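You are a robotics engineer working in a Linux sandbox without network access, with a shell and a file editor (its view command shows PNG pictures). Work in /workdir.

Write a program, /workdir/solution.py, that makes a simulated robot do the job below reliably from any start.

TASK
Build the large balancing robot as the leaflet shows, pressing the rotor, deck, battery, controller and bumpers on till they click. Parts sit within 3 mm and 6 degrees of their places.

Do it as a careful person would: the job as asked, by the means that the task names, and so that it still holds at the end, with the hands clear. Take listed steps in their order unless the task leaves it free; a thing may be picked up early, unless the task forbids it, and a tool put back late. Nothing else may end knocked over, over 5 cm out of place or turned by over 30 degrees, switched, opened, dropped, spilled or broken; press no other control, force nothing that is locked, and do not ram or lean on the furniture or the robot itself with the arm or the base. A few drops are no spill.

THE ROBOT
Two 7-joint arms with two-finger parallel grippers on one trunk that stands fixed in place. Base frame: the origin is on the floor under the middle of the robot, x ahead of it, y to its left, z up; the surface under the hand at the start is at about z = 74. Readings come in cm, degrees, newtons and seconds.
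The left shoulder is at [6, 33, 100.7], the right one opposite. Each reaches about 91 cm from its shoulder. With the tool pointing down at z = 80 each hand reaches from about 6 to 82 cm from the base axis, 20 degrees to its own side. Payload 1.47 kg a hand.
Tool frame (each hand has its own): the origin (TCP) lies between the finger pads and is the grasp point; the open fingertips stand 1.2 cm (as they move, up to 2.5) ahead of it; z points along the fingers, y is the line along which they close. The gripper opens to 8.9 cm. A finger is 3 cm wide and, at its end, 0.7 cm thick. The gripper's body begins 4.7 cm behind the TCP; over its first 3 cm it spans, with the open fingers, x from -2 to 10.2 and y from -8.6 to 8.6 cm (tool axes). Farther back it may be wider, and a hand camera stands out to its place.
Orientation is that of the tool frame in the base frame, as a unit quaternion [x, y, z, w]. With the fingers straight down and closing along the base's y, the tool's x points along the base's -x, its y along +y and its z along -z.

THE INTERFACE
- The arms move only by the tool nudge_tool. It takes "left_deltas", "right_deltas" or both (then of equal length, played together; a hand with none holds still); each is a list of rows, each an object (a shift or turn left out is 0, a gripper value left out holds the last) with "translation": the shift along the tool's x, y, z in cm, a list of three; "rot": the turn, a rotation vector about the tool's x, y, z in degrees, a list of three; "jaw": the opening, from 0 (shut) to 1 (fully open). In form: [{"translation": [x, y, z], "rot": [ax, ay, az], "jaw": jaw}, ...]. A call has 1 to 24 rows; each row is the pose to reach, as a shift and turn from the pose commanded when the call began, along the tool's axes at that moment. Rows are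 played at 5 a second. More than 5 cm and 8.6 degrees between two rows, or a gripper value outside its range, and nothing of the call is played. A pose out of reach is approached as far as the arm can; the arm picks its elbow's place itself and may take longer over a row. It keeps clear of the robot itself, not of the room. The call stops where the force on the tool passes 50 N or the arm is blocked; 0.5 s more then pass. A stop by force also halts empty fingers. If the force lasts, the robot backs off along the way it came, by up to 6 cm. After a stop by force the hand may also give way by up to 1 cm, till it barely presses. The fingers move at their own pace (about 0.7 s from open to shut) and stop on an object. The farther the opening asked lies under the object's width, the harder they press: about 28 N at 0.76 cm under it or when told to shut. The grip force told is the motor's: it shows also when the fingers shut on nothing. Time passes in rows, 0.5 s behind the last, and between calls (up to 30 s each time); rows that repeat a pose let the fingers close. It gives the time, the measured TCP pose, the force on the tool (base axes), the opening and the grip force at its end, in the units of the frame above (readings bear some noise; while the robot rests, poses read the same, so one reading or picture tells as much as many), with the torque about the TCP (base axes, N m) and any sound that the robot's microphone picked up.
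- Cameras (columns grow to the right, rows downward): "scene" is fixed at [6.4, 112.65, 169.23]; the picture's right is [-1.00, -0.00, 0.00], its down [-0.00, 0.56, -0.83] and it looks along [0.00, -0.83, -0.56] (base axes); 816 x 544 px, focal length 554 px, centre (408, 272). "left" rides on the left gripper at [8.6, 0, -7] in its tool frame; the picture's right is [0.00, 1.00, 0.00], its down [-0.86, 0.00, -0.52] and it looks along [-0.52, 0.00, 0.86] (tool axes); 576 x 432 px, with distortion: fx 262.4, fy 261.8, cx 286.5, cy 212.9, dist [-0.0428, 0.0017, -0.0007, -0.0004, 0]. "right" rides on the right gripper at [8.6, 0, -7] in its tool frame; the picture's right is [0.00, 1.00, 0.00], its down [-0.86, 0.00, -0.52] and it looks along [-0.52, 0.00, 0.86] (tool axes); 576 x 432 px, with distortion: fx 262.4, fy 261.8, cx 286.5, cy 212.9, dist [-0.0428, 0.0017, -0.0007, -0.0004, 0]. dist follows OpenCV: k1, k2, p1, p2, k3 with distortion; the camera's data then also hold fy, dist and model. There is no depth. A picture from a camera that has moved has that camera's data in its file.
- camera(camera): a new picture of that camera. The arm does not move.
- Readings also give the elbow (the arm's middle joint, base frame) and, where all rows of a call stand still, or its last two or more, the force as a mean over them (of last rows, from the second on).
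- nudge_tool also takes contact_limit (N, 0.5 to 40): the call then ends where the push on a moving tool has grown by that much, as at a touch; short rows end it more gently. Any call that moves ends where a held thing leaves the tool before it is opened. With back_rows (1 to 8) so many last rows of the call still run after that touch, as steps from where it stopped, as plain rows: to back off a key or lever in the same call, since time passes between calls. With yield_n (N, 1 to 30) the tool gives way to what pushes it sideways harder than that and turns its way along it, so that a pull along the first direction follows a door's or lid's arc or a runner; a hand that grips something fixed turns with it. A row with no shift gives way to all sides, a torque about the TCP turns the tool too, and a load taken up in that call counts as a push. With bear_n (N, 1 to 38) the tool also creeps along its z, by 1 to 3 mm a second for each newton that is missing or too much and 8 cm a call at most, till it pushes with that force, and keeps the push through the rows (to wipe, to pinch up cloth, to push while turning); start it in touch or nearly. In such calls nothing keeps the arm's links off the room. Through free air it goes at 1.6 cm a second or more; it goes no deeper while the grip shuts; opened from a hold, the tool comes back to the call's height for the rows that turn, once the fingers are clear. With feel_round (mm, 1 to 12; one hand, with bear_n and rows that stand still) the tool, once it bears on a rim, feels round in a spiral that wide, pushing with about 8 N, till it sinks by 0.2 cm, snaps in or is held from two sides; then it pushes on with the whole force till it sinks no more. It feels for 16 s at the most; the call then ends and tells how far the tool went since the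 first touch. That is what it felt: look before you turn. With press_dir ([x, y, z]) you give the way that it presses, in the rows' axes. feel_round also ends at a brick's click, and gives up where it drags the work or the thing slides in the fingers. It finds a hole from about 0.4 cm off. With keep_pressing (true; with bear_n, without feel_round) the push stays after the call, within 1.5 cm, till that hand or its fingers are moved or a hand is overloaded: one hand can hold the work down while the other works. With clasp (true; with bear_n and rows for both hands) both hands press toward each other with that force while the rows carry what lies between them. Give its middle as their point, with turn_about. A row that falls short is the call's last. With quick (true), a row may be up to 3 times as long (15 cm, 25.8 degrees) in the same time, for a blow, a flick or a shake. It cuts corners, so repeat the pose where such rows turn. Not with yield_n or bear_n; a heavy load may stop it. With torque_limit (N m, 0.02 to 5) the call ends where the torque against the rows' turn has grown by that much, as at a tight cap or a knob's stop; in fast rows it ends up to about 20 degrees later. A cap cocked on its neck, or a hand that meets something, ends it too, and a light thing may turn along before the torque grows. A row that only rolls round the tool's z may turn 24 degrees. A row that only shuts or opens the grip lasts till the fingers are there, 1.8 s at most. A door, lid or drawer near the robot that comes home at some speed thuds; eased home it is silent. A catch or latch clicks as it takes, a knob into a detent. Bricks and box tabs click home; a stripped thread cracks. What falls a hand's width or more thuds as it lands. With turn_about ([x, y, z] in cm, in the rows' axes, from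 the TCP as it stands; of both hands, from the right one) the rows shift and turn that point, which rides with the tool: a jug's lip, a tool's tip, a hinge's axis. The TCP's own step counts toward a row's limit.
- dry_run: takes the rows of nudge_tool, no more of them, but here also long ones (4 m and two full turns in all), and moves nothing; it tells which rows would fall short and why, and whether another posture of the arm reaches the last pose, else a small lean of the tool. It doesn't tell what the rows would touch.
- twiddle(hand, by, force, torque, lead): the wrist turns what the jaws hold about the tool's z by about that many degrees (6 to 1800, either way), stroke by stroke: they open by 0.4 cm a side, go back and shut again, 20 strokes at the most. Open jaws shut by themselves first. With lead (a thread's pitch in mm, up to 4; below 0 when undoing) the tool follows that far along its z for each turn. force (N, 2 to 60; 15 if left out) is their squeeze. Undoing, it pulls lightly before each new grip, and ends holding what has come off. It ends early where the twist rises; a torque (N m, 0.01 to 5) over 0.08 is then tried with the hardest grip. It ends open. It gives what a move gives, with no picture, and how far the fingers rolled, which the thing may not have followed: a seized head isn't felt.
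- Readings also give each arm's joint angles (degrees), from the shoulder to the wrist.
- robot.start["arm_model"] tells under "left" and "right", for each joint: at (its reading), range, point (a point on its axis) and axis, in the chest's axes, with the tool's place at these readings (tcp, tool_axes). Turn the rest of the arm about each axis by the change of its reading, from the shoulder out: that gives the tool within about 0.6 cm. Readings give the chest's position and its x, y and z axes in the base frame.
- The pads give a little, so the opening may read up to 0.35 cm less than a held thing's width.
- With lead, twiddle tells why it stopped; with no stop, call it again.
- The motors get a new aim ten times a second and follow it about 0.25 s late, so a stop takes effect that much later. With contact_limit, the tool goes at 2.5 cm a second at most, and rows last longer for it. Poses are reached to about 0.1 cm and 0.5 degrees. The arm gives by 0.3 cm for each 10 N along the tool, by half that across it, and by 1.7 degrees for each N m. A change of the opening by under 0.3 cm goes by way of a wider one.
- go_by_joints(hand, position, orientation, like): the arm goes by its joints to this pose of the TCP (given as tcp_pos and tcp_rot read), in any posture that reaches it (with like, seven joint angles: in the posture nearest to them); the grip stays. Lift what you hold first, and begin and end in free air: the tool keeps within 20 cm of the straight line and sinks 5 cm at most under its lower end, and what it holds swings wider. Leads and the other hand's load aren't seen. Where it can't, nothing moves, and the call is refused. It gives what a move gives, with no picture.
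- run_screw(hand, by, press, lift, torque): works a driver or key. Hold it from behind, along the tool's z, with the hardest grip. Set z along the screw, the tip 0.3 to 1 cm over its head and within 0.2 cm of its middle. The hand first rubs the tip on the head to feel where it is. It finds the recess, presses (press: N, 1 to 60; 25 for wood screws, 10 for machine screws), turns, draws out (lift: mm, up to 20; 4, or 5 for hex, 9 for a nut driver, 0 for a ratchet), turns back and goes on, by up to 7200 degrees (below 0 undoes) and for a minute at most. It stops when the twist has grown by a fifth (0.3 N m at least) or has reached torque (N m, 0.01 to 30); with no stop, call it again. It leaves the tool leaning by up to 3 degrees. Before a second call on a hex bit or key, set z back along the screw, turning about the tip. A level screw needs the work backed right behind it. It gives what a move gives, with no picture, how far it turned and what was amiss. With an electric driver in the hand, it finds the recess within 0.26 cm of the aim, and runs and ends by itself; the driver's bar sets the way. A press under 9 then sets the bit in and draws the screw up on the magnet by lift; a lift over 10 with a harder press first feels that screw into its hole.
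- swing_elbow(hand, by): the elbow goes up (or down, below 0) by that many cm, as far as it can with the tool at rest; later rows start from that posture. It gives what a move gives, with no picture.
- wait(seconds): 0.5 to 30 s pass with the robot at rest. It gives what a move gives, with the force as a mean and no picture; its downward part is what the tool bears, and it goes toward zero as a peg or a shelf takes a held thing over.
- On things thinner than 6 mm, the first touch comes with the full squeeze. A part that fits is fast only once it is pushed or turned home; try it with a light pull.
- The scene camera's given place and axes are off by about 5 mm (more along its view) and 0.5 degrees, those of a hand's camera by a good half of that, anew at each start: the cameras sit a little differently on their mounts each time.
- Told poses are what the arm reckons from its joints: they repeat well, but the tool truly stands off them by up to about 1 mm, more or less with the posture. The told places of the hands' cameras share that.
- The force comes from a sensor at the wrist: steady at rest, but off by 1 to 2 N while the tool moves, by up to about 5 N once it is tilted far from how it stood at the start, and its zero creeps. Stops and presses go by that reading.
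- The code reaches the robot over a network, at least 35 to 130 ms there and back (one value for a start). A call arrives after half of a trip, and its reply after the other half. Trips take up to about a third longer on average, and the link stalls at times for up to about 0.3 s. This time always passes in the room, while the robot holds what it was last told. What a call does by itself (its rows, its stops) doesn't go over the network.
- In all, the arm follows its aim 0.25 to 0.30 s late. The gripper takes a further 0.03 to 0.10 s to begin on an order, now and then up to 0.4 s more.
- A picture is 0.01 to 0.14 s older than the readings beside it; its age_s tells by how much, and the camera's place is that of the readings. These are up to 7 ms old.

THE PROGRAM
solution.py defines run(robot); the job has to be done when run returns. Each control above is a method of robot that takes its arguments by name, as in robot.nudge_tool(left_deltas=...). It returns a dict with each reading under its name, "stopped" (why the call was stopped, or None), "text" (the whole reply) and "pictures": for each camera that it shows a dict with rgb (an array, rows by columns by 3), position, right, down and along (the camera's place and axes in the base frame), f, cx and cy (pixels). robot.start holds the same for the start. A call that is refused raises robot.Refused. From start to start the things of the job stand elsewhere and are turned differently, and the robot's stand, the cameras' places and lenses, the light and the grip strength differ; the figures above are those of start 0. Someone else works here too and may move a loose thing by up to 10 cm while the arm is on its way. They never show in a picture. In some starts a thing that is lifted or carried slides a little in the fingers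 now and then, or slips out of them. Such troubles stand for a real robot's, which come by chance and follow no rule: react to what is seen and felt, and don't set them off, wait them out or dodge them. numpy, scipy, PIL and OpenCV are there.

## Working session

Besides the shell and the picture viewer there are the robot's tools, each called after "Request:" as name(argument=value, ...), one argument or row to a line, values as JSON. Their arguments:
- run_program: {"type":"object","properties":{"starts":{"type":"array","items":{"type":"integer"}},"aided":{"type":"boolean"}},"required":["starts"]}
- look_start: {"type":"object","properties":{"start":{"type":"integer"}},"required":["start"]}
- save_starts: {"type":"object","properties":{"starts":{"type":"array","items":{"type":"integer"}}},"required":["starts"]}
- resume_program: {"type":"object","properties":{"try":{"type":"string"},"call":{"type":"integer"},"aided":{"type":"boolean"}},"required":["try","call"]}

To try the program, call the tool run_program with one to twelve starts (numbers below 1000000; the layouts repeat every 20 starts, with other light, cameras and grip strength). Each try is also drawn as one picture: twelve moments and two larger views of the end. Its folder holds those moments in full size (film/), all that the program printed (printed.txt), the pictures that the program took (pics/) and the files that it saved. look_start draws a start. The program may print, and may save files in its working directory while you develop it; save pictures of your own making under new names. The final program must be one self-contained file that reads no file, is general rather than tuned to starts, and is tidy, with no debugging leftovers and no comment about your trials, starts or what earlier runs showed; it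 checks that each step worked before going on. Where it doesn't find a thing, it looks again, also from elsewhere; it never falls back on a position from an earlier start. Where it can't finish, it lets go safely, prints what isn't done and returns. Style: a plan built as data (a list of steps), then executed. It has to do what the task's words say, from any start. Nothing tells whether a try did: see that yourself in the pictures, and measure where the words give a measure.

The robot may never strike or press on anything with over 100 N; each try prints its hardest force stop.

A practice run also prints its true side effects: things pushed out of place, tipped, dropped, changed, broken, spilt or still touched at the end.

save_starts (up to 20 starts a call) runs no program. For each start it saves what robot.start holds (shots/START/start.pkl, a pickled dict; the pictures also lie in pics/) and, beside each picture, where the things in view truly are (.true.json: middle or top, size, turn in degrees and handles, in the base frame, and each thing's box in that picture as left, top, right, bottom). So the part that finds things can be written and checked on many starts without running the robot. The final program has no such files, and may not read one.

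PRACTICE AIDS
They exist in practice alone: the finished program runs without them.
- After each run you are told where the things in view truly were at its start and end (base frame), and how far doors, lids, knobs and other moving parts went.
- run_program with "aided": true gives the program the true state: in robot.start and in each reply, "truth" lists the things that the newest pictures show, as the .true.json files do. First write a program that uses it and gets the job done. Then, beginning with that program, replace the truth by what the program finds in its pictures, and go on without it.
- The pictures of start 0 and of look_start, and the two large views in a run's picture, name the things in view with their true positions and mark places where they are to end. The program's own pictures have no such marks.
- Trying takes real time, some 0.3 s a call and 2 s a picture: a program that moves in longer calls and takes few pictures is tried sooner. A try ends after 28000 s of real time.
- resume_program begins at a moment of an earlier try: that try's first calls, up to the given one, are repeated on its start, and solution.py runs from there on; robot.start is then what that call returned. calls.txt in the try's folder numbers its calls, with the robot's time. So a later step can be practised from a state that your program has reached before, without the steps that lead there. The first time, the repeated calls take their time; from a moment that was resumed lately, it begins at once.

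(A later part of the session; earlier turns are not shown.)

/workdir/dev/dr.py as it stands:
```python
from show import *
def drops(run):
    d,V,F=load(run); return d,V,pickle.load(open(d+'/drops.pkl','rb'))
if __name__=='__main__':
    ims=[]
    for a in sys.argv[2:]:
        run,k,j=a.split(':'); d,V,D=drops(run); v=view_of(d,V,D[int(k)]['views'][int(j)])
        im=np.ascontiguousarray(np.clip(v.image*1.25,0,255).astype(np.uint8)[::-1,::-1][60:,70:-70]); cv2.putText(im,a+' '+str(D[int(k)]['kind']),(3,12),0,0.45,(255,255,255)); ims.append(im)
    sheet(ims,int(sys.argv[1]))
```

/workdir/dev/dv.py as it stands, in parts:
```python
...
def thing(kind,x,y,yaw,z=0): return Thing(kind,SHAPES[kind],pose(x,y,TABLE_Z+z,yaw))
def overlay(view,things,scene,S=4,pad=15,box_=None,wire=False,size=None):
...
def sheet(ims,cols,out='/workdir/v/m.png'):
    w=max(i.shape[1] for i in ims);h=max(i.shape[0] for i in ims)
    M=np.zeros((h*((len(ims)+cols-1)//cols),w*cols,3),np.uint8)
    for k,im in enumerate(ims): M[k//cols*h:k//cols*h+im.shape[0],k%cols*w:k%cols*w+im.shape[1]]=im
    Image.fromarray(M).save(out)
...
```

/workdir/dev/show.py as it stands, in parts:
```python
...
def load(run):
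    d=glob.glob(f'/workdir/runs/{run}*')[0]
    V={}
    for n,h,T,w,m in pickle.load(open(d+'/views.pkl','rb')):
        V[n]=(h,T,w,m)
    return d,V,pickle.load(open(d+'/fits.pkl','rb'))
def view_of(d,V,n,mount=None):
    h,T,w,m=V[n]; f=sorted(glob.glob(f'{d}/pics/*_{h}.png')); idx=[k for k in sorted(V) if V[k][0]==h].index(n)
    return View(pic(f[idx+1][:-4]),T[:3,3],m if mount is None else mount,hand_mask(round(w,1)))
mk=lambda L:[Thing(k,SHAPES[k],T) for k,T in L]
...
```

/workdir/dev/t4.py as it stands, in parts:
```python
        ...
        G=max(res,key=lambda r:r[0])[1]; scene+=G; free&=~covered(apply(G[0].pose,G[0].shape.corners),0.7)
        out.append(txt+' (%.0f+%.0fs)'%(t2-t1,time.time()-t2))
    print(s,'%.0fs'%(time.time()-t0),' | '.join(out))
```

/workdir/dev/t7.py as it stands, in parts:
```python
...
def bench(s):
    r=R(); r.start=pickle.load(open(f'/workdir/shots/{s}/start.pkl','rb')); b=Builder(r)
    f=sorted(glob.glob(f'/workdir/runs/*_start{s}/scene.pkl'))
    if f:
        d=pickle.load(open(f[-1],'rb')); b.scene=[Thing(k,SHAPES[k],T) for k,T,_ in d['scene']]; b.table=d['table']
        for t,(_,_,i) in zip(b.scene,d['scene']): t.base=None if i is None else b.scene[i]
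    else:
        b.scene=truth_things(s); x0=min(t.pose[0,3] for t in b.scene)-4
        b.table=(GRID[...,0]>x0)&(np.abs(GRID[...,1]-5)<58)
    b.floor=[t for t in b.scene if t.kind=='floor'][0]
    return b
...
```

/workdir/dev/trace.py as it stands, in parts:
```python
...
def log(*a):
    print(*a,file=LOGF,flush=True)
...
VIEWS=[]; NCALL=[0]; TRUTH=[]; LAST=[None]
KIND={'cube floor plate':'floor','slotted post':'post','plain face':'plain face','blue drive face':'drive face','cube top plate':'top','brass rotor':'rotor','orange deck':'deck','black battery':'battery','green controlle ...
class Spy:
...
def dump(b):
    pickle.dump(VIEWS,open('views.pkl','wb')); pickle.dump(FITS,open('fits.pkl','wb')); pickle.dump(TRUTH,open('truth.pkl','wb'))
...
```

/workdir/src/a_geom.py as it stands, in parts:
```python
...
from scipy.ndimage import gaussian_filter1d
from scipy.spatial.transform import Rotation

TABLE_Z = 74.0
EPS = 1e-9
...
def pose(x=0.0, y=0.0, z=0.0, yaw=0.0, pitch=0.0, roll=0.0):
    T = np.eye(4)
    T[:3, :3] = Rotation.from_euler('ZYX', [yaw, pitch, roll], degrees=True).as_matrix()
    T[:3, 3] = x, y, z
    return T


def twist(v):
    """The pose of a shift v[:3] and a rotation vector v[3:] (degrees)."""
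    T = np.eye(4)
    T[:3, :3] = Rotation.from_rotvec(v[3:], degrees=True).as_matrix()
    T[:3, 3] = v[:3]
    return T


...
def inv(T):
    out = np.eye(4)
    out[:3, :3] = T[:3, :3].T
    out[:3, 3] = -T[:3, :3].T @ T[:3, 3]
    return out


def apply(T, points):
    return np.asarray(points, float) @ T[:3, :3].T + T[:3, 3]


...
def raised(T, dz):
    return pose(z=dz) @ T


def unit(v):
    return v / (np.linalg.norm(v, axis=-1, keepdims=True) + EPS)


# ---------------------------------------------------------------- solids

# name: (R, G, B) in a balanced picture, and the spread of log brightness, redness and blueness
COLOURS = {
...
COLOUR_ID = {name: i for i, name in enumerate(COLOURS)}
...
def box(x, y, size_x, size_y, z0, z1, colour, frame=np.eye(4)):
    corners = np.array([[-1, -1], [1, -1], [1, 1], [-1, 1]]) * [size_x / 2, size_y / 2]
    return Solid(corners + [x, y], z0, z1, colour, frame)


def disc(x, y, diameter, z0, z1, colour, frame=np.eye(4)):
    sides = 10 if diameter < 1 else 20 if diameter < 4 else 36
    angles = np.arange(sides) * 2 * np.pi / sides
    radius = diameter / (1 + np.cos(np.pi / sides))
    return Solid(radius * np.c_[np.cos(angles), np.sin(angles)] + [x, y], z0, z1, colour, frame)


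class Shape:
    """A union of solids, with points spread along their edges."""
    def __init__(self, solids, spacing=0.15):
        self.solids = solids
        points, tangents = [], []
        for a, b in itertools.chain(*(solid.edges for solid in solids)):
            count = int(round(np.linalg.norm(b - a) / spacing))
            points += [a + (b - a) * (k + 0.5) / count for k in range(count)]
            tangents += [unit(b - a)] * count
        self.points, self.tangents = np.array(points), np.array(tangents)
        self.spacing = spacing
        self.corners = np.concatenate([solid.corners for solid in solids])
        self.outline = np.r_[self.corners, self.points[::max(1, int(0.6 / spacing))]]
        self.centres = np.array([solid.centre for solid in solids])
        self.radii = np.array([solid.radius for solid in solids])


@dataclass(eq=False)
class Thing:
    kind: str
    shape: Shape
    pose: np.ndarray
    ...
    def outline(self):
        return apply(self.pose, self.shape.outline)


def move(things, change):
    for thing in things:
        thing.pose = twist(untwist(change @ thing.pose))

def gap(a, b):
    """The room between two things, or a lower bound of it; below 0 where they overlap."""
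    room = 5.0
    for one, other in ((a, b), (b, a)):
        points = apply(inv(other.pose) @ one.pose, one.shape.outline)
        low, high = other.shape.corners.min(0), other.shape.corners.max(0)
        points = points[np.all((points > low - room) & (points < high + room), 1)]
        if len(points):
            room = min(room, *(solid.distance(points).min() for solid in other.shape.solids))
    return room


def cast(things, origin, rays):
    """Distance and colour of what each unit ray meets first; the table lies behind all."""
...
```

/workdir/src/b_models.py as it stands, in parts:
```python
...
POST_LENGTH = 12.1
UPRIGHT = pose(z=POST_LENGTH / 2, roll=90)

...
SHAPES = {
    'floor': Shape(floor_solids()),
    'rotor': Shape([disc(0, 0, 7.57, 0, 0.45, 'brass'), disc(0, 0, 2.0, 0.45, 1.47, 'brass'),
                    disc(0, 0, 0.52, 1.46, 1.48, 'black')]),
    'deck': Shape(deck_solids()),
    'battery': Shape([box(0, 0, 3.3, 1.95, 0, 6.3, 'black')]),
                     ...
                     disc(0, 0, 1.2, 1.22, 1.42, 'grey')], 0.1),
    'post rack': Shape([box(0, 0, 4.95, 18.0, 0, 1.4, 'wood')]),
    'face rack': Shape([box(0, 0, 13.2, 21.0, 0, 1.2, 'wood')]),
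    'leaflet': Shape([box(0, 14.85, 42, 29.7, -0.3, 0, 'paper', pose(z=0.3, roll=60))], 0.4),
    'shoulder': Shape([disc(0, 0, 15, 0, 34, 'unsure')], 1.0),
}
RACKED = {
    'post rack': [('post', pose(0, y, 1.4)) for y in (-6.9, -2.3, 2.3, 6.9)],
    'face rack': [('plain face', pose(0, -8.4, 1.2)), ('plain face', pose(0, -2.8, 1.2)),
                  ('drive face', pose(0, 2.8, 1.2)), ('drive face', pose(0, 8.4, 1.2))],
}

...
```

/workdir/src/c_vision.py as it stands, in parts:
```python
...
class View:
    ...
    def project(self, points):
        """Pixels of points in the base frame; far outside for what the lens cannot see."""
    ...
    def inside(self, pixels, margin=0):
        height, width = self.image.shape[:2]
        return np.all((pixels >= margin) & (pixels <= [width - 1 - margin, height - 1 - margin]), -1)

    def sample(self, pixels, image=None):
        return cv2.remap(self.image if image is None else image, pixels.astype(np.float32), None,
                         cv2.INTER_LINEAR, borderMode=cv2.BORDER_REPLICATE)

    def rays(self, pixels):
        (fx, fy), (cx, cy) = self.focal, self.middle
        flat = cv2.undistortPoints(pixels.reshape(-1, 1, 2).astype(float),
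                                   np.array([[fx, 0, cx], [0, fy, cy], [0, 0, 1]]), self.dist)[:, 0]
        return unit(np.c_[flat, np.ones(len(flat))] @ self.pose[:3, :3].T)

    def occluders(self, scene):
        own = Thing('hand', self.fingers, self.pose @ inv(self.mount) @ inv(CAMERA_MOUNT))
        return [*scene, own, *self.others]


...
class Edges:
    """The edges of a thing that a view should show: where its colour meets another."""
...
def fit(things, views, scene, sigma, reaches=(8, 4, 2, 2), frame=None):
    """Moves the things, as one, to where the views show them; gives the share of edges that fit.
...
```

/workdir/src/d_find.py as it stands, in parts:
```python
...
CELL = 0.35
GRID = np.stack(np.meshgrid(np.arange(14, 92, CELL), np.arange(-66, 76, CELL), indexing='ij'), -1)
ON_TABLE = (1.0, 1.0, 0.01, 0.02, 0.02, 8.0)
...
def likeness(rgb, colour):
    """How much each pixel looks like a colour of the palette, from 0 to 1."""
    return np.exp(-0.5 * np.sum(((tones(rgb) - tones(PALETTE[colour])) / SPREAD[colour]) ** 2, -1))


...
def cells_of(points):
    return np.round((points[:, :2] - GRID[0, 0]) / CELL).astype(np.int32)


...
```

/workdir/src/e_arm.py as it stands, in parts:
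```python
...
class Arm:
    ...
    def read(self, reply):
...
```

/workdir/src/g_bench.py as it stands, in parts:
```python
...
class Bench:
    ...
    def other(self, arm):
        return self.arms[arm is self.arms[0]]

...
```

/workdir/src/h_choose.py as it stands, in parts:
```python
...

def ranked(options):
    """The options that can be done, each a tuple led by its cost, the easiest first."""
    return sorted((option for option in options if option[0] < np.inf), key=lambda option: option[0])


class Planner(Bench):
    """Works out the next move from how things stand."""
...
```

View /workdir/v/m.png

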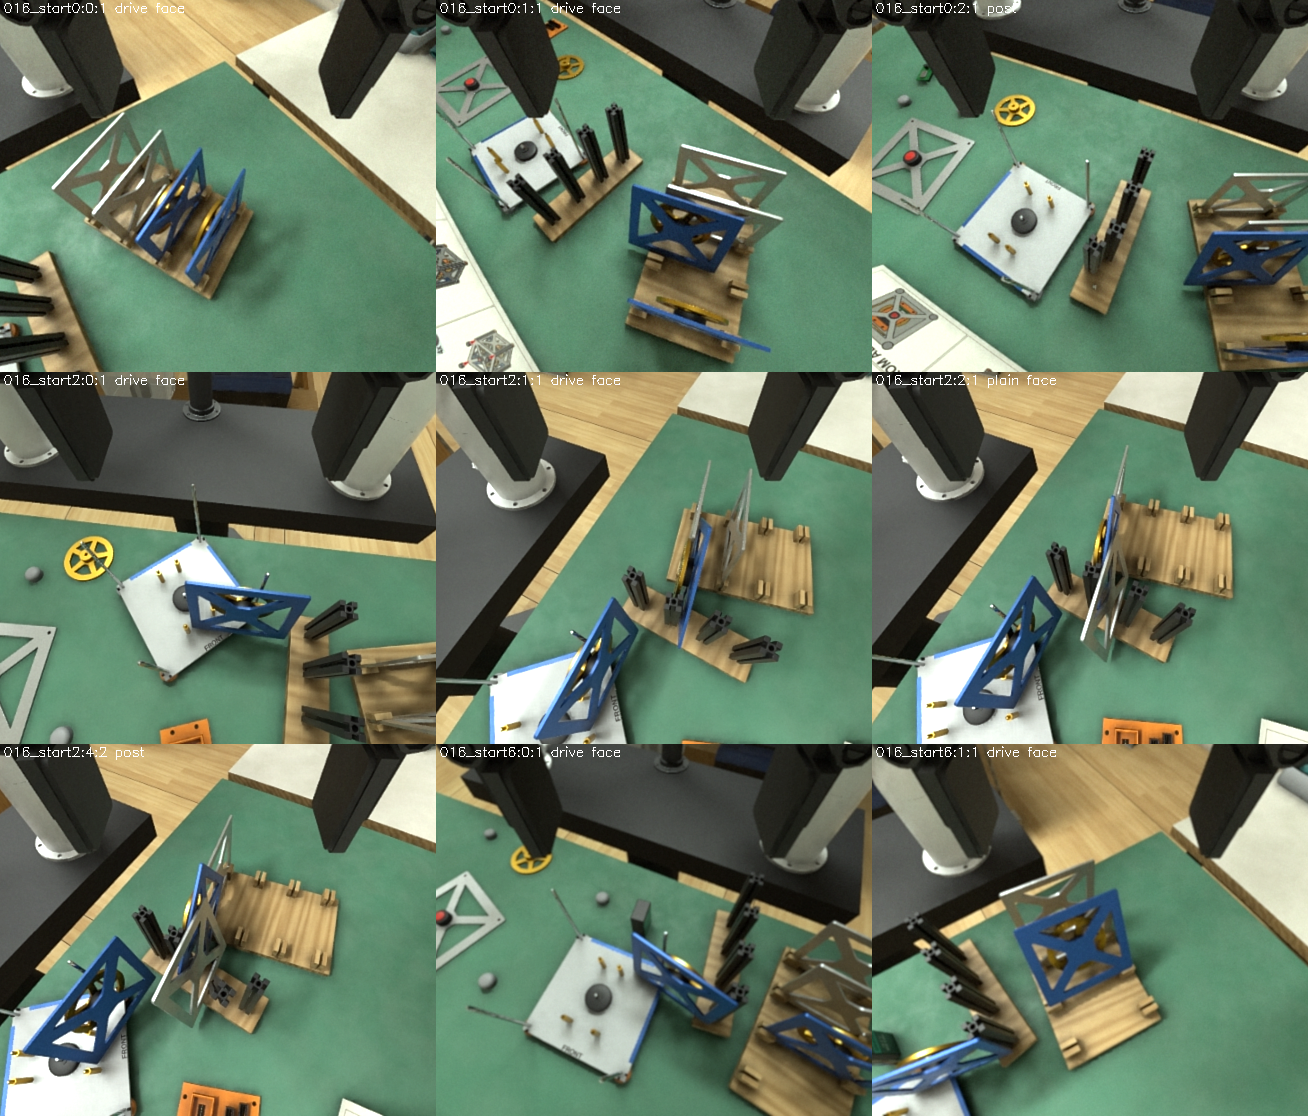

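```bash
cd /workdir
python - <<'EOF'
import re
s=open('src/b_models.py').read()
s=s.replace("""    'post rack': Shape([box(0, 0, 4.95, 18.0, 0, 1.4, 'wood')]),
    'face rack': Shape([box(0, 0, 13.2, 21.0, 0, 1.2, 'wood')]),
""","""    'post rack': Shape([box(0, 0, 4.95, 18.0, 0, 1.4, 'wood')]
                       + [disc(0, y, 0.45, 1.4, 3.9, 'unsure') for y in POST_PINS]),
    'face rack': Shape([box(0, 0, 13.2, 21.0, 0, 1.2, 'wood')]
                       + [box(x, y + side, 1.2, 0.5, 1.2, 3.2, 'wood')
                          for x in (-5.3, 5.3) for y in FACE_SLOTS for side in (-0.45, 0.45)]),
""")
s=s.replace("""    'post rack': [('post', pose(0, y, 1.4)) for y in (-6.9, -2.3, 2.3, 6.9)],
    'face rack': [('plain face', pose(0, -8.4, 1.2)), ('plain face', pose(0, -2.8, 1.2)),
                  ('drive face', pose(0, 2.8, 1.2)), ('drive face', pose(0, 8.4, 1.2))],
""","""    'post rack': [('post', pose(0, y, 1.4)) for y in POST_PINS],
    'face rack': [('drive face' if y > 0 else 'plain face', pose(0, y, 1.2)) for y in FACE_SLOTS],
""")
s=s.replace("UPRIGHT = pose","POST_PINS, FACE_SLOTS = (-6.9, -2.3, 2.3, 6.9), (-8.4, -2.8, 2.8, 8.4)\nUPRIGHT = pose")
open('src/b_models.py','w').write(s)
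EOF
cd dev; cat > t8.py <<'EOF'
from dr import *
d,V,D=drops('016_start2'); ims=[]
sc=mk(D[2]['scene']); r=[t for t in sc if t.kind=='face rack'][0]
vs=[view_of(d,V,n) for n in D[2]['views']+D[4]['views']]
print(fit([r],vs,sc,ON_TABLE))
for v in vs[4:8:2]: ims.append(overlay(v,[r],sc,size=480,wire=True,pad=4))
d,V,F=load('015_start5'); 
f=[f for f in F if 205 in f[0]][-1]; sc=mk(f[2]); r=[t for t in sc if t.kind=='post rack'][0]
for n in (205,211): ims.append(overlay(view_of(d,V,n),[r],sc,size=480,wire=True,pad=4))
sheet(ims,2)
EOF
python t8.py
```

```text
0.6973398043841285
```

View /workdir/v/m.png

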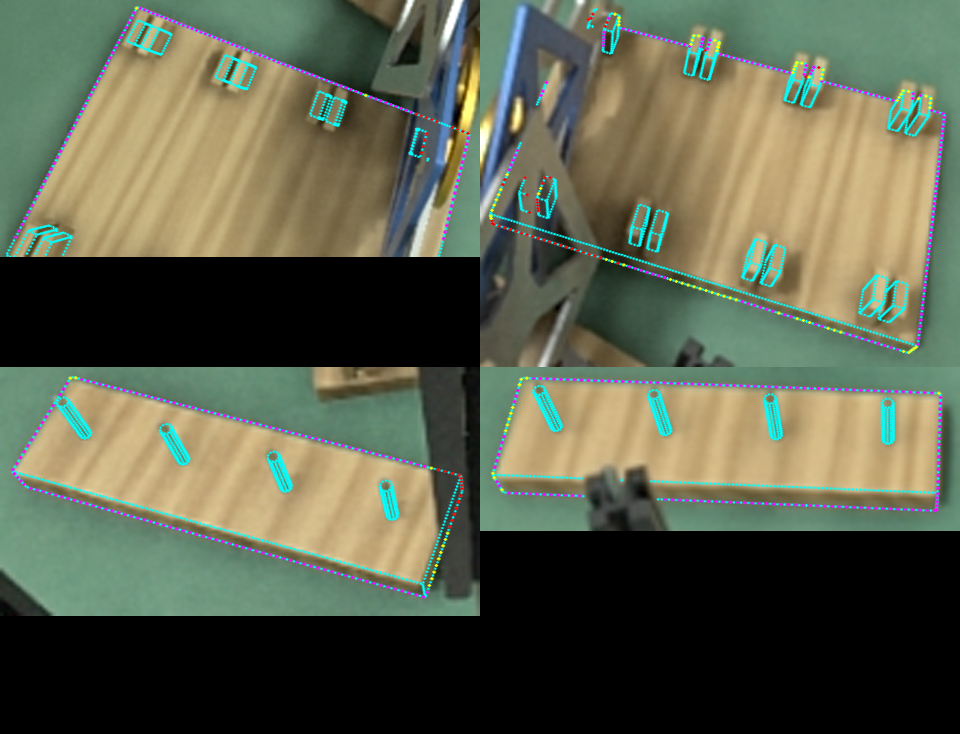

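```bash
cd /workdir; python - <<'EOF'
s=open('src/b_models.py').read()
s=s.replace("""[box(x, y + side, 1.2, 0.5, 1.2, 3.2, 'wood')
                          for x in (-5.3, 5.3)""","""[box(x, y + side, 2.0, 0.5, 1.2, 3.3, 'unsure')
                          for x in (-5.4, 5.4)""")
open('src/b_models.py','w').write(s)
s=open('src/a_geom.py').read()
s=s.replace("""        self.radii = np.array([solid.radius for solid in solids])
""","""        self.radii = np.array([solid.radius for solid in solids])
        self.low, self.high = self.corners.min(0), self.corners.max(0)
        self.middle = (self.low + self.high) / 2

    def distance(self, points):
        return np.min([solid.distance(points) for solid in self.solids], 0)
""")
s=s.replace("""        return apply(self.pose, self.shape.outline)
""","""        return apply(self.pose, self.shape.outline)

    def centred(self):
        \"\"\"Its frame, moved to its middle.\"\"\"
        return self.pose @ pose(*self.shape.middle)
""")
s=s.replace("""        low, high = other.shape.corners.min(0), other.shape.corners.max(0)
        points = points[np.all((points > low - room) & (points < high + room), 1)]
        if len(points):
            room = min(room, *(solid.distance(points).min() for solid in other.shape.solids))
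""","""        points = points[np.all((points > other.shape.low - room) & (points < other.shape.high + room), 1)]
        if len(points):
            room = min(room, other.shape.distance(points).min())
""")
open('src/a_geom.py','w').write(s)
EOF
cat > src/d_stray.py <<'EOF'


# ---------------------------------------------------------------- finding a part that fell

HEIGHTS = TABLE_Z + np.arange(0, 19, CELL)


def evidence(view, scene, colours):
    """For every second pixel: how well one of these colours would explain what the scene does not,
    and how far away the scene is."""
    rgb = view.image[::2, ::2]
    pixels = 2 * np.stack(np.meshgrid(np.arange(rgb.shape[1]), np.arange(rgb.shape[0])), -1)
    depth, expected = (a.reshape(rgb.shape[:2])
                       for a in cast(view.occluders(scene), view.pose[:3, 3], view.rays(pixels)))
    known = np.zeros(rgb.shape[:2])
    for colour in np.unique(expected):
        alike = 1.0 if colour in (COLOUR_ID['unsure'], COLOUR_ID['paper']) else likeness(rgb, colour) ** 0.5
        known = np.maximum(known, alike * cv2.dilate(np.uint8(expected == colour), np.ones((3, 3))))
    wanted = np.max([likeness(rgb, colour) ** 0.5 for colour in colours], 0)
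    return np.float32((0.4 + 0.6 * wanted) * (1 - known) + 0.4 * wanted * known), np.float32(np.minimum(depth, 999))


def hull(views, scene, colours, allowed):
    """For each cell of the grid and each height, how well the views agree that a part is there."""
    total, weights = np.zeros((2, allowed.sum(), len(HEIGHTS)), np.float32)
    points = np.dstack(np.broadcast_arrays(*GRID[allowed].T[:, :, None], HEIGHTS))
    for view in views:
        merit, depth = evidence(view, scene, colours)
        for rows in np.array_split(np.arange(len(points)), len(points) // 5000 + 1):
            pixels = view.project(points[rows].reshape(-1, 3)).reshape(len(rows), -1, 2)
            distance = np.linalg.norm(points[rows] - view.pose[:3, 3], axis=-1)
            weight = view.inside(pixels) * (distance < view.sample(pixels / 2, depth) - 0.1) * (35 / distance) ** 2
            total[rows] += weight * np.log(view.sample(pixels / 2, merit) + 0.05)
            weights[rows] += weight
    volume = np.zeros((*allowed.shape, len(HEIGHTS)), np.float32)
    volume[allowed] = np.exp((total + 0.2 * np.log(0.05)) / (weights + 0.2)) - 0.05
    return volume


def stray_poses(thing, views, scene, allowed, count=8):
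    """Distinct poses, in any attitude, in which the thing best fills what the scene leaves unexplained."""
    shape, random = thing.shape, np.random.default_rng(0)
    volume = np.pad(hull(views, scene, {solid.colour for solid in shape.solids}, allowed), 1)
    origin = np.r_[GRID[0, 0], TABLE_Z] - CELL
    marks = random.uniform(shape.low, shape.high, (4000, 3))
    marks = marks[shape.distance(marks) < 0][:120] - shape.middle
    radius = np.linalg.norm(marks, axis=1).max()

    def placed(turns, places):
        return marks @ turns.transpose(0, 2, 1) + places[:, None]

    def scores(turns, places):
        cells = np.clip(np.round((placed(turns, places) - origin) / CELL).astype(int), 0, np.array(volume.shape) - 1)
        return volume[cells[..., 0], cells[..., 1], cells[..., 2]].mean(1)

    chance = np.float64(volume.ravel()) ** 4 + EPS ** 2
    seeds = np.c_[np.unravel_index(random.choice(volume.size, 8000, p=chance / chance.sum()), volume.shape)]
    turns = Rotation.random(len(seeds), random).as_matrix()
    places = origin + CELL * seeds - np.einsum('nij,nj->ni', turns, random.choice(marks, len(seeds)))
    best = scores(turns, places)
    for stride in (1.0, 0.6, 0.35, 0.2):
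        for _ in range(25):
            steps = random.normal(0, stride, (2, len(best), 3))
            trial = Rotation.from_rotvec(steps[0] / radius).as_matrix() @ turns, places + steps[1]
            score = scores(*trial)
            better = score > best
            turns[better], places[better], best[better] = trial[0][better], trial[1][better], score[better]
        order = np.argsort(-best)[:len(best) // 2]
        turns, places, best = turns[order], places[order], best[order]
    found, clouds = [], []
    for turn, place, score, cloud in zip(turns, places, best, placed(turns, places)):
        if len(found) < count and all(cdist(cloud, other).min(1).mean() > 0.3 + 0.08 * radius for other in clouds):
            T = np.eye(4)
            T[:3, :3], T[:3, 3] = turn, place
            found.append((score, T @ pose(*-shape.middle)))
            clouds.append(cloud)
    return found
EOF
sed -i 's/^from scipy.spatial.transform import Rotation/from scipy.spatial.distance import cdist\nfrom scipy.spatial.transform import Rotation/' src/a_geom.py
cd dev; cat > t9.py <<'EOF'
from dr import *
KIND={'cube floor plate':'floor','slotted post':'post','plain face':'plain face','blue drive face':'drive face','cube top plate':'top','brass rotor':'rotor','orange deck':'deck','black battery':'battery','green controller':'controller','round bumper':'bumper'}
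run=sys.argv[1]; d,V,D=drops(run); TR=pickle.load(open(d+'/truth.pkl','rb'))
table=pickle.load(open(d+'/scene.pkl','rb'))['table']
lost=[]; ims=[]
for k,dr in enumerate(D[:-1]):
    t0=time.time(); sc=mk(dr['scene'])+lost; vs=[view_of(d,V,n) for n in dr['views']]
    th=thing(dr['kind'],0,0,0); allowed=table&(np.linalg.norm(GRID-dr['at'][:2,3],axis=-1)<24)
    c=stray_poses(th,vs,sc,allowed); t1=time.time(); res=[]
    for s,T in c:
        for flip in (pose(),pose(yaw=180),pose(roll=180),pose(pitch=180)):
            if th.kind in('post','plain face','battery') and flip[0,0]+flip[1,1]<2: continue
            m=pose(*th.shape.middle); t=replace(th,pose=T@m@flip@inv(m))
            sh=fit([t],vs,sc+[t],(1,1,1,10,10,10),(6,4,2,2),t.centred()); res.append((sh*s,sh,s,t))
    res.sort(key=lambda r:-r[0]); _,sh,s,t=res[0]
    tr=[x for n,L in TR if n in dr['views'] for x in L if KIND.get(x['name'])==th.kind]
    cen=t.centred()[:3,3]; x=min(tr,key=lambda x:np.linalg.norm(x['centre']-cen))
    print(k,th.kind,'%.0f+%.0fs'%(t1-t0,time.time()-t1),'hull',np.array([a for a,_ in c[:4]]).round(2),'best share %.2f hull %.2f'%(sh,s),np.array([r[0] for r in res[:4]]).round(2),cen.round(1),'tilt %.0f'%np.degrees(np.arccos(t.pose[2,2])),'| true',x['centre'],x['tilt'],flush=True)
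    lost.append(t); v=max(vs,key=lambda v:len(Edges(v,t,sc))); ims.append(overlay(v,[t],sc+[t],size=250,wire=True,pad=8))
sheet(ims,5,'/workdir/v/m%s.png'%run[-1])
EOF
(python t9.py 016_start0 > /tmp/o0 2>&1 &) ; python t9.py 016_start2; cat /tmp/o0
```

```text
0 drive face 7+20s hull [0.61 0.6  0.59 0.59] best share 0.78 hull 0.58 [0.46 0.46 0.25 0.25] [36.4 12.7 81.5] tilt 171 | true [36.4, 12.7, 81.5] 9
1 drive face 7+13s hull [0.69 0.69 0.69 0.69] best share 0.11 hull 0.69 [0.07 0.07 0.07 0.07] [24.8 20.7 86.9] tilt 83 | true [36.4, 12.7, 81.5] 9
2 plain face 5+2s hull [0.59 0.58 0.58 0.57] best share 0.09 hull 0.56 [0.05 0.05 0.04 0.04] [25.4 13.2 85.9] tilt 85 | true [43.6, 21.5, 81.3] 13
3 post 6+1s hull [0.65 0.63 0.63 0.63] best share 0.81 hull 0.63 [0.51 0.37 0.29 0.15] [50.6 21.3 81.4] tilt 0 | true [50.6, 21.4, 81.4] 0
4 post 5+2s hull [0.69 0.68 0.68 0.68] best share 0.90 hull 0.68 [0.61 0.36 0.19 0.14] [47.2 20.1 83.4] tilt 162 | true [47.2, 20.2, 83.5] 18
5 battery 9+1s hull [0.75 0.75 0.75 0.75] best share 0.14 hull 0.75 [0.1  0.08 0.06 0.04] [ 27.2 -14.   90.6] tilt 130 | true [36.4, -1.5, 76.6] 90
6 bumper 7+1s hull [0.78 0.77 0.77] best share 0.75 hull 0.78 [0.59 0.57 0.56 0.56] [46.7 -7.8 74.8] tilt 63 | true [46.6, -7.8, 74.7] 0
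7 bumper 7+1s hull [0.77 0.77] best share 0.10 hull 0.77 [0.08 0.07 0.05 0.05] [29.9  1.1 92.2] tilt 48 | true [43.7, 7.7, 75.1] 85
8 bumper 5+1s hull [0.79 0.74 0.73] best share 0.68 hull 0.79 [0.54 0.52 0.52 0.52] [ 33.  -14.3  75.3] tilt 71 | true [33.0, -14.0, 75.1] 24
9 deck 9+4s hull [0.73 0.72 0.71 0.71] best share 0.32 hull 0.70 [0.22 0.22 0.16 0.16] [52.3  9.1 78.7] tilt 105 | true [53.5, 10.1, 74.8] 0
10 controller 8+1s hull [0.78 0.77 0.77 0.77] best share 0.20 hull 0.78 [0.16 0.15 0.14 0.12] [ 35.5 -46.4  93.6] tilt 62 | true [37.1, -30.3, 75.0] 0
11 rotor 5+3s hull [0.64 0.64 0.64 0.63] best share 0.33 hull 0.64 [0.21 0.21 0.2  0.2 ] [ 29.7 -11.8  76.1] tilt 97 | true [29.7, -11.2, 74.7] 0
12 top 5+11s hull [0.71 0.69 0.68 0.68] best share 0.98 hull 0.71 [0.69 0.69 0.69 0.69] [ 48.2 -18.8  73.6] tilt 180 | true [48.2, -18.7, 74.9] 0
0 drive face 7+24s hull [0.62 0.6  0.59 0.59] best share 0.77 hull 0.62 [0.48 0.48 0.46 0.46] [53.5 39.8 81.3] tilt 2 | true [53.5, 39.8, 81.2] 2
1 drive face 7+11s hull [0.62 0.6  0.6  0.6 ] best share 0.79 hull 0.60 [0.47 0.47 0.47 0.47] [47.1 33.  80.8] tilt 163 | true [47.1, 33.0, 80.8] 17
2 post 7+1s hull [0.7  0.7  0.69 0.69] best share 0.26 hull 0.70 [0.19 0.03 0.01 0.  ] [33.1 10.6 92.1] tilt 89 | true [43.0, 18.3, 81.4] 0
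3 battery 5+0s hull [0.69 0.69 0.69 0.69] best share 0.27 hull 0.69 [0.18 0.11 0.11 0.  ] [ 34.8 -11.5  92.5] tilt 108 | true [54.3, -12.0, 77.6] 0
4 bumper 5+2s hull [0.79 0.78 0.78 0.77] best share 0.72 hull 0.79 [0.57 0.57 0.54 0.53] [ 47.2 -41.3  74.6] tilt 97 | true [42.4, -29.0, 74.7] 0
5 bumper 7+1s hull [0.8 0.8] best share 0.12 hull 0.80 [0.1  0.1  0.09 0.09] [ 27.8 -19.4  94.2] tilt 143 | true [47.4, -16.6, 74.7] 0
6 bumper 6+1s hull [0.79 0.79] best share 0.10 hull 0.79 [0.08 0.08 0.06 0.06] [27.7 -7.3 92.2] tilt 55 | true [47.4, -16.6, 74.7] 0
7 deck 6+4s hull [0.72 0.72 0.71 0.71] best share 0.33 hull 0.71 [0.23 0.22 0.16 0.14] [ 27.3 -11.7  88.5] tilt 125 | true [42.3, -6.7, 75.1] 4
8 controller 7+3s hull [0.78 0.78 0.77 0.77] best share 0.23 hull 0.77 [0.18 0.17 0.17 0.14] [ 25.3 -11.   93.6] tilt 69 | true [38.4, -21.2, 74.8] 166
9 rotor 5+5s hull [0.65 0.64 0.64 0.64] best share 0.17 hull 0.65 [0.11 0.11 0.1  0.1 ] [24.9 -2.8 89.7] tilt 96 | true [35.7, -7.7, 75.0] 5
10 top 5+11s hull [0.75 0.73 0.73 0.72] best share 0.91 hull 0.73 [0.66 0.66 0.66 0.66] [ 51.6 -17.9  75. ] tilt 0 | true [51.5, -17.9, 74.9] 0
```

```bash
cd /workdir; cat > src/d_stray.py <<'EOF'


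# ---------------------------------------------------------------- finding a part that fell

class Evidence:
    """Where a view shows something of these colours that the known scene does not explain."""

    def __init__(self, view, scene, table, colours):
        self.view, self.eye = view, view.pose[:3, 3]
        rgb = view.image[::2, ::2]
        size = rgb.shape[:2]
        self.rays = view.rays(2 * np.stack(np.meshgrid(np.arange(size[1]), np.arange(size[0])), -1))
        depth, expected = cast(view.occluders(scene), self.eye, self.rays)
        to_table = (TABLE_Z - self.eye[2]) / np.minimum(self.rays[:, 2], -EPS)
        cells = np.clip(cells_of(self.eye + np.minimum(to_table, 500)[:, None] * self.rays), 0, np.array(table.shape) - 1)
        expected[(np.isinf(depth) & ~table[tuple(cells.T)]) | (expected == COLOUR_ID['paper'])] = COLOUR_ID['unsure']
        known = np.zeros(size)
        for colour in np.unique(expected):
            alike = 1.0 if colour == COLOUR_ID['unsure'] else likeness(rgb, colour) ** 0.5
            known = np.maximum(known, alike * cv2.dilate(np.uint8(expected == colour).reshape(size), np.ones((3, 3))))
        wanted = np.max([likeness(rgb, colour) ** 0.5 for colour in colours], 0)
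        self.merit = np.float32(np.log(0.15 + (1.2 + 1.3 * wanted) * (1 - known) + 0.85 * wanted * known))
        self.depth = np.float32(np.minimum(depth, to_table)).reshape(size)

    def seeds(self, count, random):
        """Points in space behind the pixels that speak most for the part."""
        chance = np.maximum(np.float64(cv2.blur(self.merit, (3, 3)).ravel()), 0) ** 2 + EPS
        chosen = random.choice(len(chance), count, p=chance / chance.sum())
        depth = self.depth.ravel()[chosen] - 16 * random.random(count) ** 2
        return self.eye + np.minimum(depth, 500)[:, None] * self.rays[chosen]

    def weigh(self, points, normals, blur):
        """For each row of surface points, the merit of the pixels that they would cover."""
        pixels = np.float32(self.view.project(points.reshape(-1, 3))).reshape(len(points), -1, 2)
        towards = self.eye - points
        distance = np.sqrt(np.einsum('nmi,nmi->nm', towards, towards))
        facing = np.maximum(np.einsum('nmi,nmi->nm', towards, normals), 0) / distance
        seen = self.view.inside(pixels) * (distance < self.view.sample(pixels / 2, self.depth))
        return np.mean(seen * facing * self.view.sample(pixels / 2, cv2.GaussianBlur(self.merit, (0, 0), blur)), 1)


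def surface_marks(shape, random, count=80):
    """Points spread over a shape's surface, taken from its middle, with their normals."""
    points = random.uniform(shape.low - 0.05, shape.high + 0.05, (20000, 3))
    points = points[np.abs(shape.distance(points) - 0.025) < 0.025][:count]
    slopes = [shape.distance(points + step) - shape.distance(points) for step in 1e-4 * np.eye(3)]
    return points - shape.middle, unit(np.transpose(slopes))


def stray_poses(shape, views, scene, table, count=6):
    """Distinct (score, pose), in any attitude, for a shape to cover what the scene leaves unexplained."""
    random = np.random.default_rng(0)
    evidence = [Evidence(view, scene, table, {solid.colour for solid in shape.solids}) for view in views]
    marks, normals = surface_marks(shape, random)
    radius = np.linalg.norm(marks, axis=1).max()

    def placed(turns, places):
        return marks @ turns.transpose(0, 2, 1) + places[:, None]

    def scores(turns, places, blur):
        points, turned_normals = placed(turns, places), normals @ turns.transpose(0, 2, 1)
        sunk = np.maximum(TABLE_Z - points[..., 2].min(1), 0)
        return np.mean([one.weigh(points, turned_normals, blur) for one in evidence], 0) - 0.1 * sunk

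    seeds = np.concatenate([one.seeds(8000 // len(views), random) for one in evidence])
    turns = Rotation.random(len(seeds), random).as_matrix()
    places = seeds - np.einsum('nij,nj->ni', turns, random.choice(marks, len(seeds)))
    for keep, stride in (1500, 1.0), (600, 0.6), (300, 0.4), (150, 0.25), (100, 0.12):
        best = scores(turns, places, 2.5 * stride)
        order = np.argsort(-best)[:keep]
        turns, places, best = turns[order], places[order], best[order]
        for _ in range(25):
            steps = random.normal(0, stride, (2, keep, 3))
            trial = Rotation.from_rotvec(steps[0] / radius).as_matrix() @ turns, places + steps[1]
            score = scores(*trial, 2.5 * stride)
            better = score > best
            turns[better], places[better], best[better] = trial[0][better], trial[1][better], score[better]
    found, clouds = [], []
    for k in np.argsort(-best):
        cloud = placed(turns, places)[k]
        if len(found) < count and all(cdist(cloud, other).min(1).mean() > 0.25 + 0.1 * radius for other in clouds):
            T = np.eye(4)
            T[:3, :3], T[:3, 3] = turns[k], places[k]
            found.append((best[k], T @ pose(*-shape.middle)))
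            clouds.append(cloud)
    return found
EOF
cd dev; sed -i 's/c=stray_poses(th,vs,sc,allowed)/c=stray_poses(th.shape,vs,sc,table)/' t9.py
(python t9.py 016_start0 > /tmp/o0 2>&1 &) ; python t9.py 016_start2; cat /tmp/o0
```

```text
0 drive face 11+15s hull [0.09 0.09 0.09 0.08] best share 0.78 hull 0.09 [0.07 0.07 0.07 0.07] [36.4 12.7 81.5] tilt 90 | true [36.4, 12.7, 81.5] 9
1 drive face 11+23s hull [0.09 0.08 0.08 0.07] best share 0.76 hull 0.09 [0.07 0.07 0.04 0.04] [41.1 25.7 83.6] tilt 39 | true [41.1, 25.7, 83.6] 52
2 plain face 9+0s hull [0.1 0.1 0.1 0.1] best share 0.14 hull 0.10 [0.01 0.01 0.01 0.01] [93.3 35.9 80.2] tilt 126 | true [43.6, 21.5, 81.3] 13
3 post 6+2s hull [0.16 0.16 0.15 0.15] best share 0.36 hull 0.14 [0.05 0.05 0.05 0.04] [43.4 21.3 80.4] tilt 42 | true [41.3, 21.8, 81.5] 2
4 post 10+2s hull [0.14 0.14 0.13 0.13] best share 0.38 hull 0.12 [0.05 0.04 0.04 0.03] [44.5 21.4 80.7] tilt 140 | true [41.3, 21.8, 81.5] 2
5 battery 6+0s hull [0.18 0.18 0.18 0.18] best share 0.63 hull 0.18 [0.12 0.11 0.11 0.11] [36.4 -1.6 76.7] tilt 91 | true [36.4, -1.5, 76.6] 90
6 bumper 7+2s hull [0.17 0.16 0.16 0.16] best share 0.49 hull 0.16 [0.08 0.08 0.08 0.08] [39.4  6.9 75.7] tilt 20 | true [46.6, -7.8, 74.7] 0
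7 bumper 11+2s hull [0.25 0.25 0.21 0.21] best share 0.65 hull 0.25 [0.16 0.16 0.15 0.15] [43.8  7.8 75.1] tilt 7 | true [43.7, 7.7, 75.1] 85
8 bumper 5+1s hull [0.26 0.26 0.25 0.24] best share 0.83 hull 0.26 [0.21 0.21 0.21 0.21] [46.5 -7.8 74.3] tilt 167 | true [46.6, -7.8, 74.7] 0
9 deck 5+2s hull [0.27 0.27 0.27 0.27] best share 0.95 hull 0.27 [0.26 0.26 0.26 0.26] [53.4 10.1 73.6] tilt 180 | true [53.5, 10.1, 74.8] 0
10 controller 4+1s hull [0.27 0.26 0.23 0.23] best share 0.74 hull 0.27 [0.2  0.18 0.17 0.16] [ 37.1 -30.4  75.1] tilt 2 | true [37.1, -30.3, 75.0] 0
11 rotor 4+1s hull [0.3  0.27 0.27 0.27] best share 0.87 hull 0.30 [0.26 0.26 0.26 0.26] [ 29.6 -11.3  73.7] tilt 178 | true [29.7, -11.2, 74.7] 0
12 top 4+8s hull [0.41 0.36 0.34 0.3 ] best share 0.98 hull 0.41 [0.4 0.4 0.4 0.4] [ 48.2 -18.8  73.6] tilt 180 | true [48.2, -18.7, 74.9] 0
0 drive face 11+9s hull [0.09 0.08 0.08 0.08] best share 0.77 hull 0.09 [0.07 0.07 0.07 0.07] [53.5 39.8 81.3] tilt 178 | true [53.5, 39.8, 81.2] 2
1 drive face 10+12s hull [0.12 0.11 0.1  0.1 ] best share 0.79 hull 0.12 [0.1  0.1  0.09 0.09] [47.1 33.  80.7] tilt 17 | true [47.1, 33.0, 80.8] 17
2 post 5+1s hull [0.08 0.07 0.07] best share 0.74 hull 0.08 [0.06 0.03 0.02] [54.5 17.  81.4] tilt 0 | true [54.5, 17.0, 81.4] 0
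3 battery 6+0s hull [0.13 0.13 0.13 0.13] best share 0.05 hull 0.13 [0.01 0.   0.   0.  ] [ 90.8 -18.5  78.7] tilt 103 | true [54.3, -12.0, 77.6] 0
4 bumper 5+1s hull [0.14 0.14 0.14 0.14] best share 0.32 hull 0.14 [0.04 0.04 0.04 0.04] [ 91.8 -32.3  76. ] tilt 63 | true [67.6, -30.2, 74.7] 0
5 bumper 5+2s hull [0.26 0.26 0.23 0.14] best share 0.82 hull 0.26 [0.21 0.21 0.21 0.21] [ 47.5 -16.6  74.1] tilt 177 | true [47.4, -16.6, 74.7] 0
6 bumper 10+1s hull [0.26 0.26 0.25 0.14] best share 0.75 hull 0.26 [0.19 0.19 0.19 0.18] [ 33.9 -13.   74.8] tilt 167 | true [47.4, -16.6, 74.7] 0
7 deck 6+3s hull [0.28 0.27 0.27 0.27] best share 0.94 hull 0.28 [0.27 0.27 0.26 0.26] [42.3 -6.7 73.9] tilt 176 | true [42.3, -6.7, 75.1] 4
8 controller 8+3s hull [0.26 0.21 0.21 0.21] best share 0.89 hull 0.26 [0.23 0.18 0.13 0.09] [ 38.4 -21.2  74.7] tilt 165 | true [38.4, -21.2, 74.8] 166
9 rotor 10+2s hull [0.28 0.27 0.27 0.26] best share 0.73 hull 0.28 [0.2 0.2 0.2 0.2] [35.7 -7.8 74.2] tilt 177 | true [35.7, -7.7, 75.0] 5
10 top 6+13s hull [0.41 0.33 0.32 0.28] best share 0.91 hull 0.41 [0.37 0.37 0.37 0.37] [ 51.6 -17.9  75. ] tilt 0 | true [51.5, -17.9, 74.9] 0
```

```bash
cd /workdir; python - <<'EOF'
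s=open('src/d_stray.py').read()
s=s.replace("""        cells = np.clip(cells_of(self.eye + np.minimum(to_table, 500)[:, None] * self.rays), 0, np.array(table.shape) - 1)
        expected[(np.isinf(depth) & ~table[tuple(cells.T)]) | (expected == COLOUR_ID['paper'])] = COLOUR_ID['unsure']
""","""        cells = cells_of(self.eye + np.minimum(to_table, 500)[:, None] * self.rays)
        beyond = np.isinf(depth) & ~np.pad(table, 1)[tuple(np.clip(cells + 1, 0, np.add(table.shape, 1)).T)]
        expected[beyond | (expected == COLOUR_ID['paper'])] = COLOUR_ID['unsure']
""")
s=s.replace('''"""Distinct (score, pose), in any''','''"""Distinct poses, in any''').replace("found.append((best[k], T @ pose(*-shape.middle)))","found.append(T @ pose(*-shape.middle))")
s+='''

def resting(shape, T):
    """The pose nearest to T in which a shape lies square on the table."""
    up = T[2, :3] * (np.abs(T[2, :3]) == np.abs(T[2, :3]).max())
    middle = pose(*apply(T, shape.middle))
    T = middle @ turn_onto(T[:3, :3] @ up, [0, 0, 1]) @ inv(middle) @ T
    return raised(T, TABLE_Z - apply(T, shape.corners)[:, 2].min())


def locate(thing, views, others, table):
    """The pose in which the views show a part that may lie anyhow, and the share of edges that fit."""
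    shape, middle = thing.shape, pose(*thing.shape.middle)
    poses = stray_poses(shape, views, others, table)
    turns = [middle @ twist(np.r_[0, 0, 0, turn]) @ inv(middle)
             for turn in Rotation.create_group('O').as_rotvec(degrees=True)]
    alike = [turn for turn in turns if np.abs(np.ptp(apply(turn, shape.corners), axis=0) - shape.high + shape.low).max() < 0.9]
    starts = [thing.pose, *poses] + [poses[0] @ turn for turn in alike] + [resting(shape, poses[0] @ turn) for turn in alike]

    def refined(T, reaches):
        trial = replace(thing, pose=T)
        share = fit([trial], views, others + [trial], (0.7, 0.7, 0.7, 8, 8, 8), reaches, trial.centred())
        support = min(trial.outline()[:, 2].min() - TABLE_Z, max(0, min(gap(trial, other) for other in others)))
        found = sum(Edges(view, trial, others).found() for view in views)
        return -found * share / (1 + (support / 0.5) ** 2), share, trial.pose

    rough = ranked(refined(T, (6, 3)) for T in starts)
    _, share, T = ranked(refined(T, (3, 2, 2)) for _, _, T in rough[:4])[0]
    return T, share
'''
open('src/d_stray.py','w').write(s)
s=open('src/a_geom.py').read()
s=s.replace('''

# ---------------------------------------------------------------- solids''','''

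def turn_onto(a, b):
    """The shortest turn that brings direction a onto direction b."""
    return twist(np.r_[0, 0, 0, Rotation.align_vectors([b], [a])[0].as_rotvec(degrees=True)])


def ranked(options):
    """The options that can be done, each a tuple led by its cost, the cheapest first."""
    return sorted((option for option in options if option[0] < np.inf), key=lambda option: option[0])


# ---------------------------------------------------------------- solids''')
open('src/a_geom.py','w').write(s)
s=open('src/h_choose.py').read()
s=s.replace('''def ranked(options):
    """The options that can be done, each a tuple led by its cost, the easiest first."""
    return sorted((option for option in options if option[0] < np.inf), key=lambda option: option[0])


''','')
open('src/h_choose.py','w').write(s)
EOF
cd dev; cat > t9.py <<'EOF'
from dr import *
KIND={'cube floor plate':'floor','slotted post':'post','plain face':'plain face','blue drive face':'drive face','cube top plate':'top','brass rotor':'rotor','orange deck':'deck','black battery':'battery','green controller':'controller','round bumper':'bumper'}
run=sys.argv[1]; d,V,D=drops(run); TR=pickle.load(open(d+'/truth.pkl','rb'))
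table=pickle.load(open(d+'/scene.pkl','rb'))['table']
lost=[]; ims=[]; out=[]
for k,dr in enumerate(D[:-1]):
    t0=time.time(); sc=mk(dr['scene'])+lost; vs=[view_of(d,V,n) for n in dr['views']]
    t=thing(dr['kind'],*dr['at'][:2,3],0,15)
    t.pose,sh=locate(t,vs,sc,table)
    tr=[x for n,L in TR if n in dr['views'] for x in L if KIND.get(x['name'])==t.kind]
    cen=t.centred()[:3,3]; x=min(tr,key=lambda x:np.linalg.norm(x['centre']-cen))
    print(k,t.kind,'%.0fs'%(time.time()-t0),'share %.2f'%sh,cen.round(1),'tilt %.0f'%np.degrees(np.arccos(t.pose[2,2])),'| true',x['centre'],x['tilt'],flush=True)
    out.append((t.kind,t.pose,[(q.kind,q.pose) for q in sc]))
    lost.append(t); v=max(vs,key=lambda v:len(Edges(v,t,sc))); ims.append(overlay(v,[t],sc+[t],size=200,wire=True,pad=8))
pickle.dump(out,open(d+'/found.pkl','wb'))
sheet(ims,5,'/workdir/v/m%s.png'%run[-1])
EOF
export OMP_NUM_THREADS=1; (python t9.py 016_start0 > /tmp/o0 2>&1 ; python t9.py 016_start6 > /tmp/o6 2>&1) & python t9.py 016_start2; wait; cat /tmp/o0 /tmp/o6
```

```text
0 drive face 16s share 0.78 [36.4 12.7 81.5] tilt 90 | true [36.4, 12.7, 81.5] 9
1 drive face 19s share 0.76 [41.1 25.7 83.6] tilt 39 | true [41.1, 25.7, 83.6] 52
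2 plain face 13s share 0.67 [43.6 21.4 81.3] tilt 167 | true [43.6, 21.5, 81.3] 13
3 post 11s share 0.19 [47.5 22.  86.2] tilt 129 | true [46.1, 21.6, 81.4] 0
4 post 12s share 0.88 [47.2 20.1 83.4] tilt 18 | true [47.2, 20.2, 83.5] 18
5 battery 6s share 0.64 [36.4 -1.6 76.7] tilt 92 | true [36.4, -1.5, 76.6] 90
6 bumper 9s share 0.45 [39.2  7.1 76. ] tilt 61 | true [46.6, -7.8, 74.7] 0
7 bumper 9s share 0.87 [43.7  7.6 75. ] tilt 83 | true [43.7, 7.7, 75.1] 85
8 bumper 7s share 0.82 [ 32.9 -14.1  75.1] tilt 11 | true [33.0, -14.0, 75.1] 24
9 deck 6s share 0.88 [53.4 10.1 74.8] tilt 1 | true [53.5, 10.1, 74.8] 0
10 controller 7s share 0.75 [ 37.1 -30.4  75.1] tilt 1 | true [37.1, -30.3, 75.0] 0
11 rotor 7s share 0.86 [ 29.6 -11.3  74.7] tilt 1 | true [29.7, -11.2, 74.7] 0
12 top 16s share 0.97 [ 48.2 -18.7  75.1] tilt 0 | true [48.2, -18.7, 74.9] 0
0 drive face 12s share 0.78 [53.5 39.8 81.3] tilt 90 | true [53.5, 39.8, 81.2] 2
1 drive face 14s share 0.80 [47.1 33.  80.7] tilt 90 | true [47.1, 33.0, 80.8] 17
2 post 8s share 0.39 [54.4 17.  80.5] tilt 6 | true [54.5, 17.0, 81.4] 0
3 battery 5s share 0.81 [ 54.3 -12.1  77.5] tilt 180 | true [54.3, -12.0, 77.6] 0
4 bumper 6s share 0.28 [77.9 -9.2 74.9] tilt 99 | true [67.6, -30.2, 74.7] 0
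5 bumper 7s share 0.81 [ 47.4 -16.6  74.5] tilt 2 | true [47.4, -16.6, 74.7] 0
6 bumper 7s share 0.75 [ 34.  -13.   75.2] tilt 59 | true [47.4, -16.6, 74.7] 0
7 deck 6s share 0.86 [42.4 -6.7 75.1] tilt 5 | true [42.3, -6.7, 75.1] 4
8 controller 6s share 0.90 [ 38.4 -21.2  74.7] tilt 165 | true [38.4, -21.2, 74.8] 166
9 rotor 8s share 0.72 [35.7 -7.8 75.1] tilt 0 | true [35.7, -7.7, 75.0] 5
10 top 14s share 0.91 [ 51.6 -17.9  75. ] tilt 0 | true [51.5, -17.9, 74.9] 0
0 drive face 13s share 0.71 [41.4 22.7 81.7] tilt 91 | true [41.3, 22.7, 81.6] 3
1 drive face 17s share 0.85 [38.6 40.9 82.2] tilt 149 | true [38.5, 41.0, 82.3] 31
2 battery 7s share 0.79 [34.6 17.9 75.7] tilt 90 | true [34.5, 18.0, 75.7] 90
3 bumper 9s share 0.60 [41.8 18.1 75.8] tilt 124 | true [32.3, 5.7, 74.7] 0
4 bumper 8s share 0.07 [46.1 19.  76.4] tilt 99 | true [32.5, 5.6, 74.7] 0
5 bumper 8s share 0.78 [32.6  5.6 74.6] tilt 4 | true [32.5, 5.6, 74.7] 0
6 deck 6s share 0.85 [ 41.  -24.7  75. ] tilt 3 | true [40.9, -24.7, 75.0] 3
7 controller 5s share 0.14 [84.9 -8.7 75. ] tilt 102 | true [68.8, -27.5, 74.8] 166
8 rotor 5s share 0.83 [39.6  3.3 75.9] tilt 19 | true [39.6, 3.3, 76.0] 20
9 top 11s share 0.98 [ 47.2 -16.1  75.3] tilt 2 | true [47.2, -16.1, 75.2] 2
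```

```bash
cd /workdir/dev; cat > t10.py <<'EOF'
from dr import *
ims=[]
for a in sys.argv[1:]:
    run,k,j=a.split(':'); d,V,D=drops(run); k=int(k); F=pickle.load(open(d+'/found.pkl','rb')); table=pickle.load(open(d+'/scene.pkl','rb'))['table']
    v=view_of(d,V,D[k]['views'][int(j)]); sh=SHAPES[D[k]['kind']]
    e=Evidence(v,mk(F[k][2]),table,{s.colour for s in sh.solids})
    ims.append(cv2.resize(np.clip(v.image*1.25,0,255).astype(np.uint8),(288,216),interpolation=cv2.INTER_AREA)[::-1,::-1])
    ims.append(np.dstack([np.clip(e.merit*255,0,255),np.clip((e.merit+1.9)*60,0,255),np.clip((e.merit+1.9)*60,0,255)]).astype(np.uint8)[::-1,::-1])
sheet(ims,4)
EOF
python t10.py 016_start0:4:0 016_start0:4:2 016_start2:6:0 016_start2:6:2 016_start6:7:0 016_start6:7:2 016_start6:3:1 016_start0:2:1
```

```text
(no output)
```

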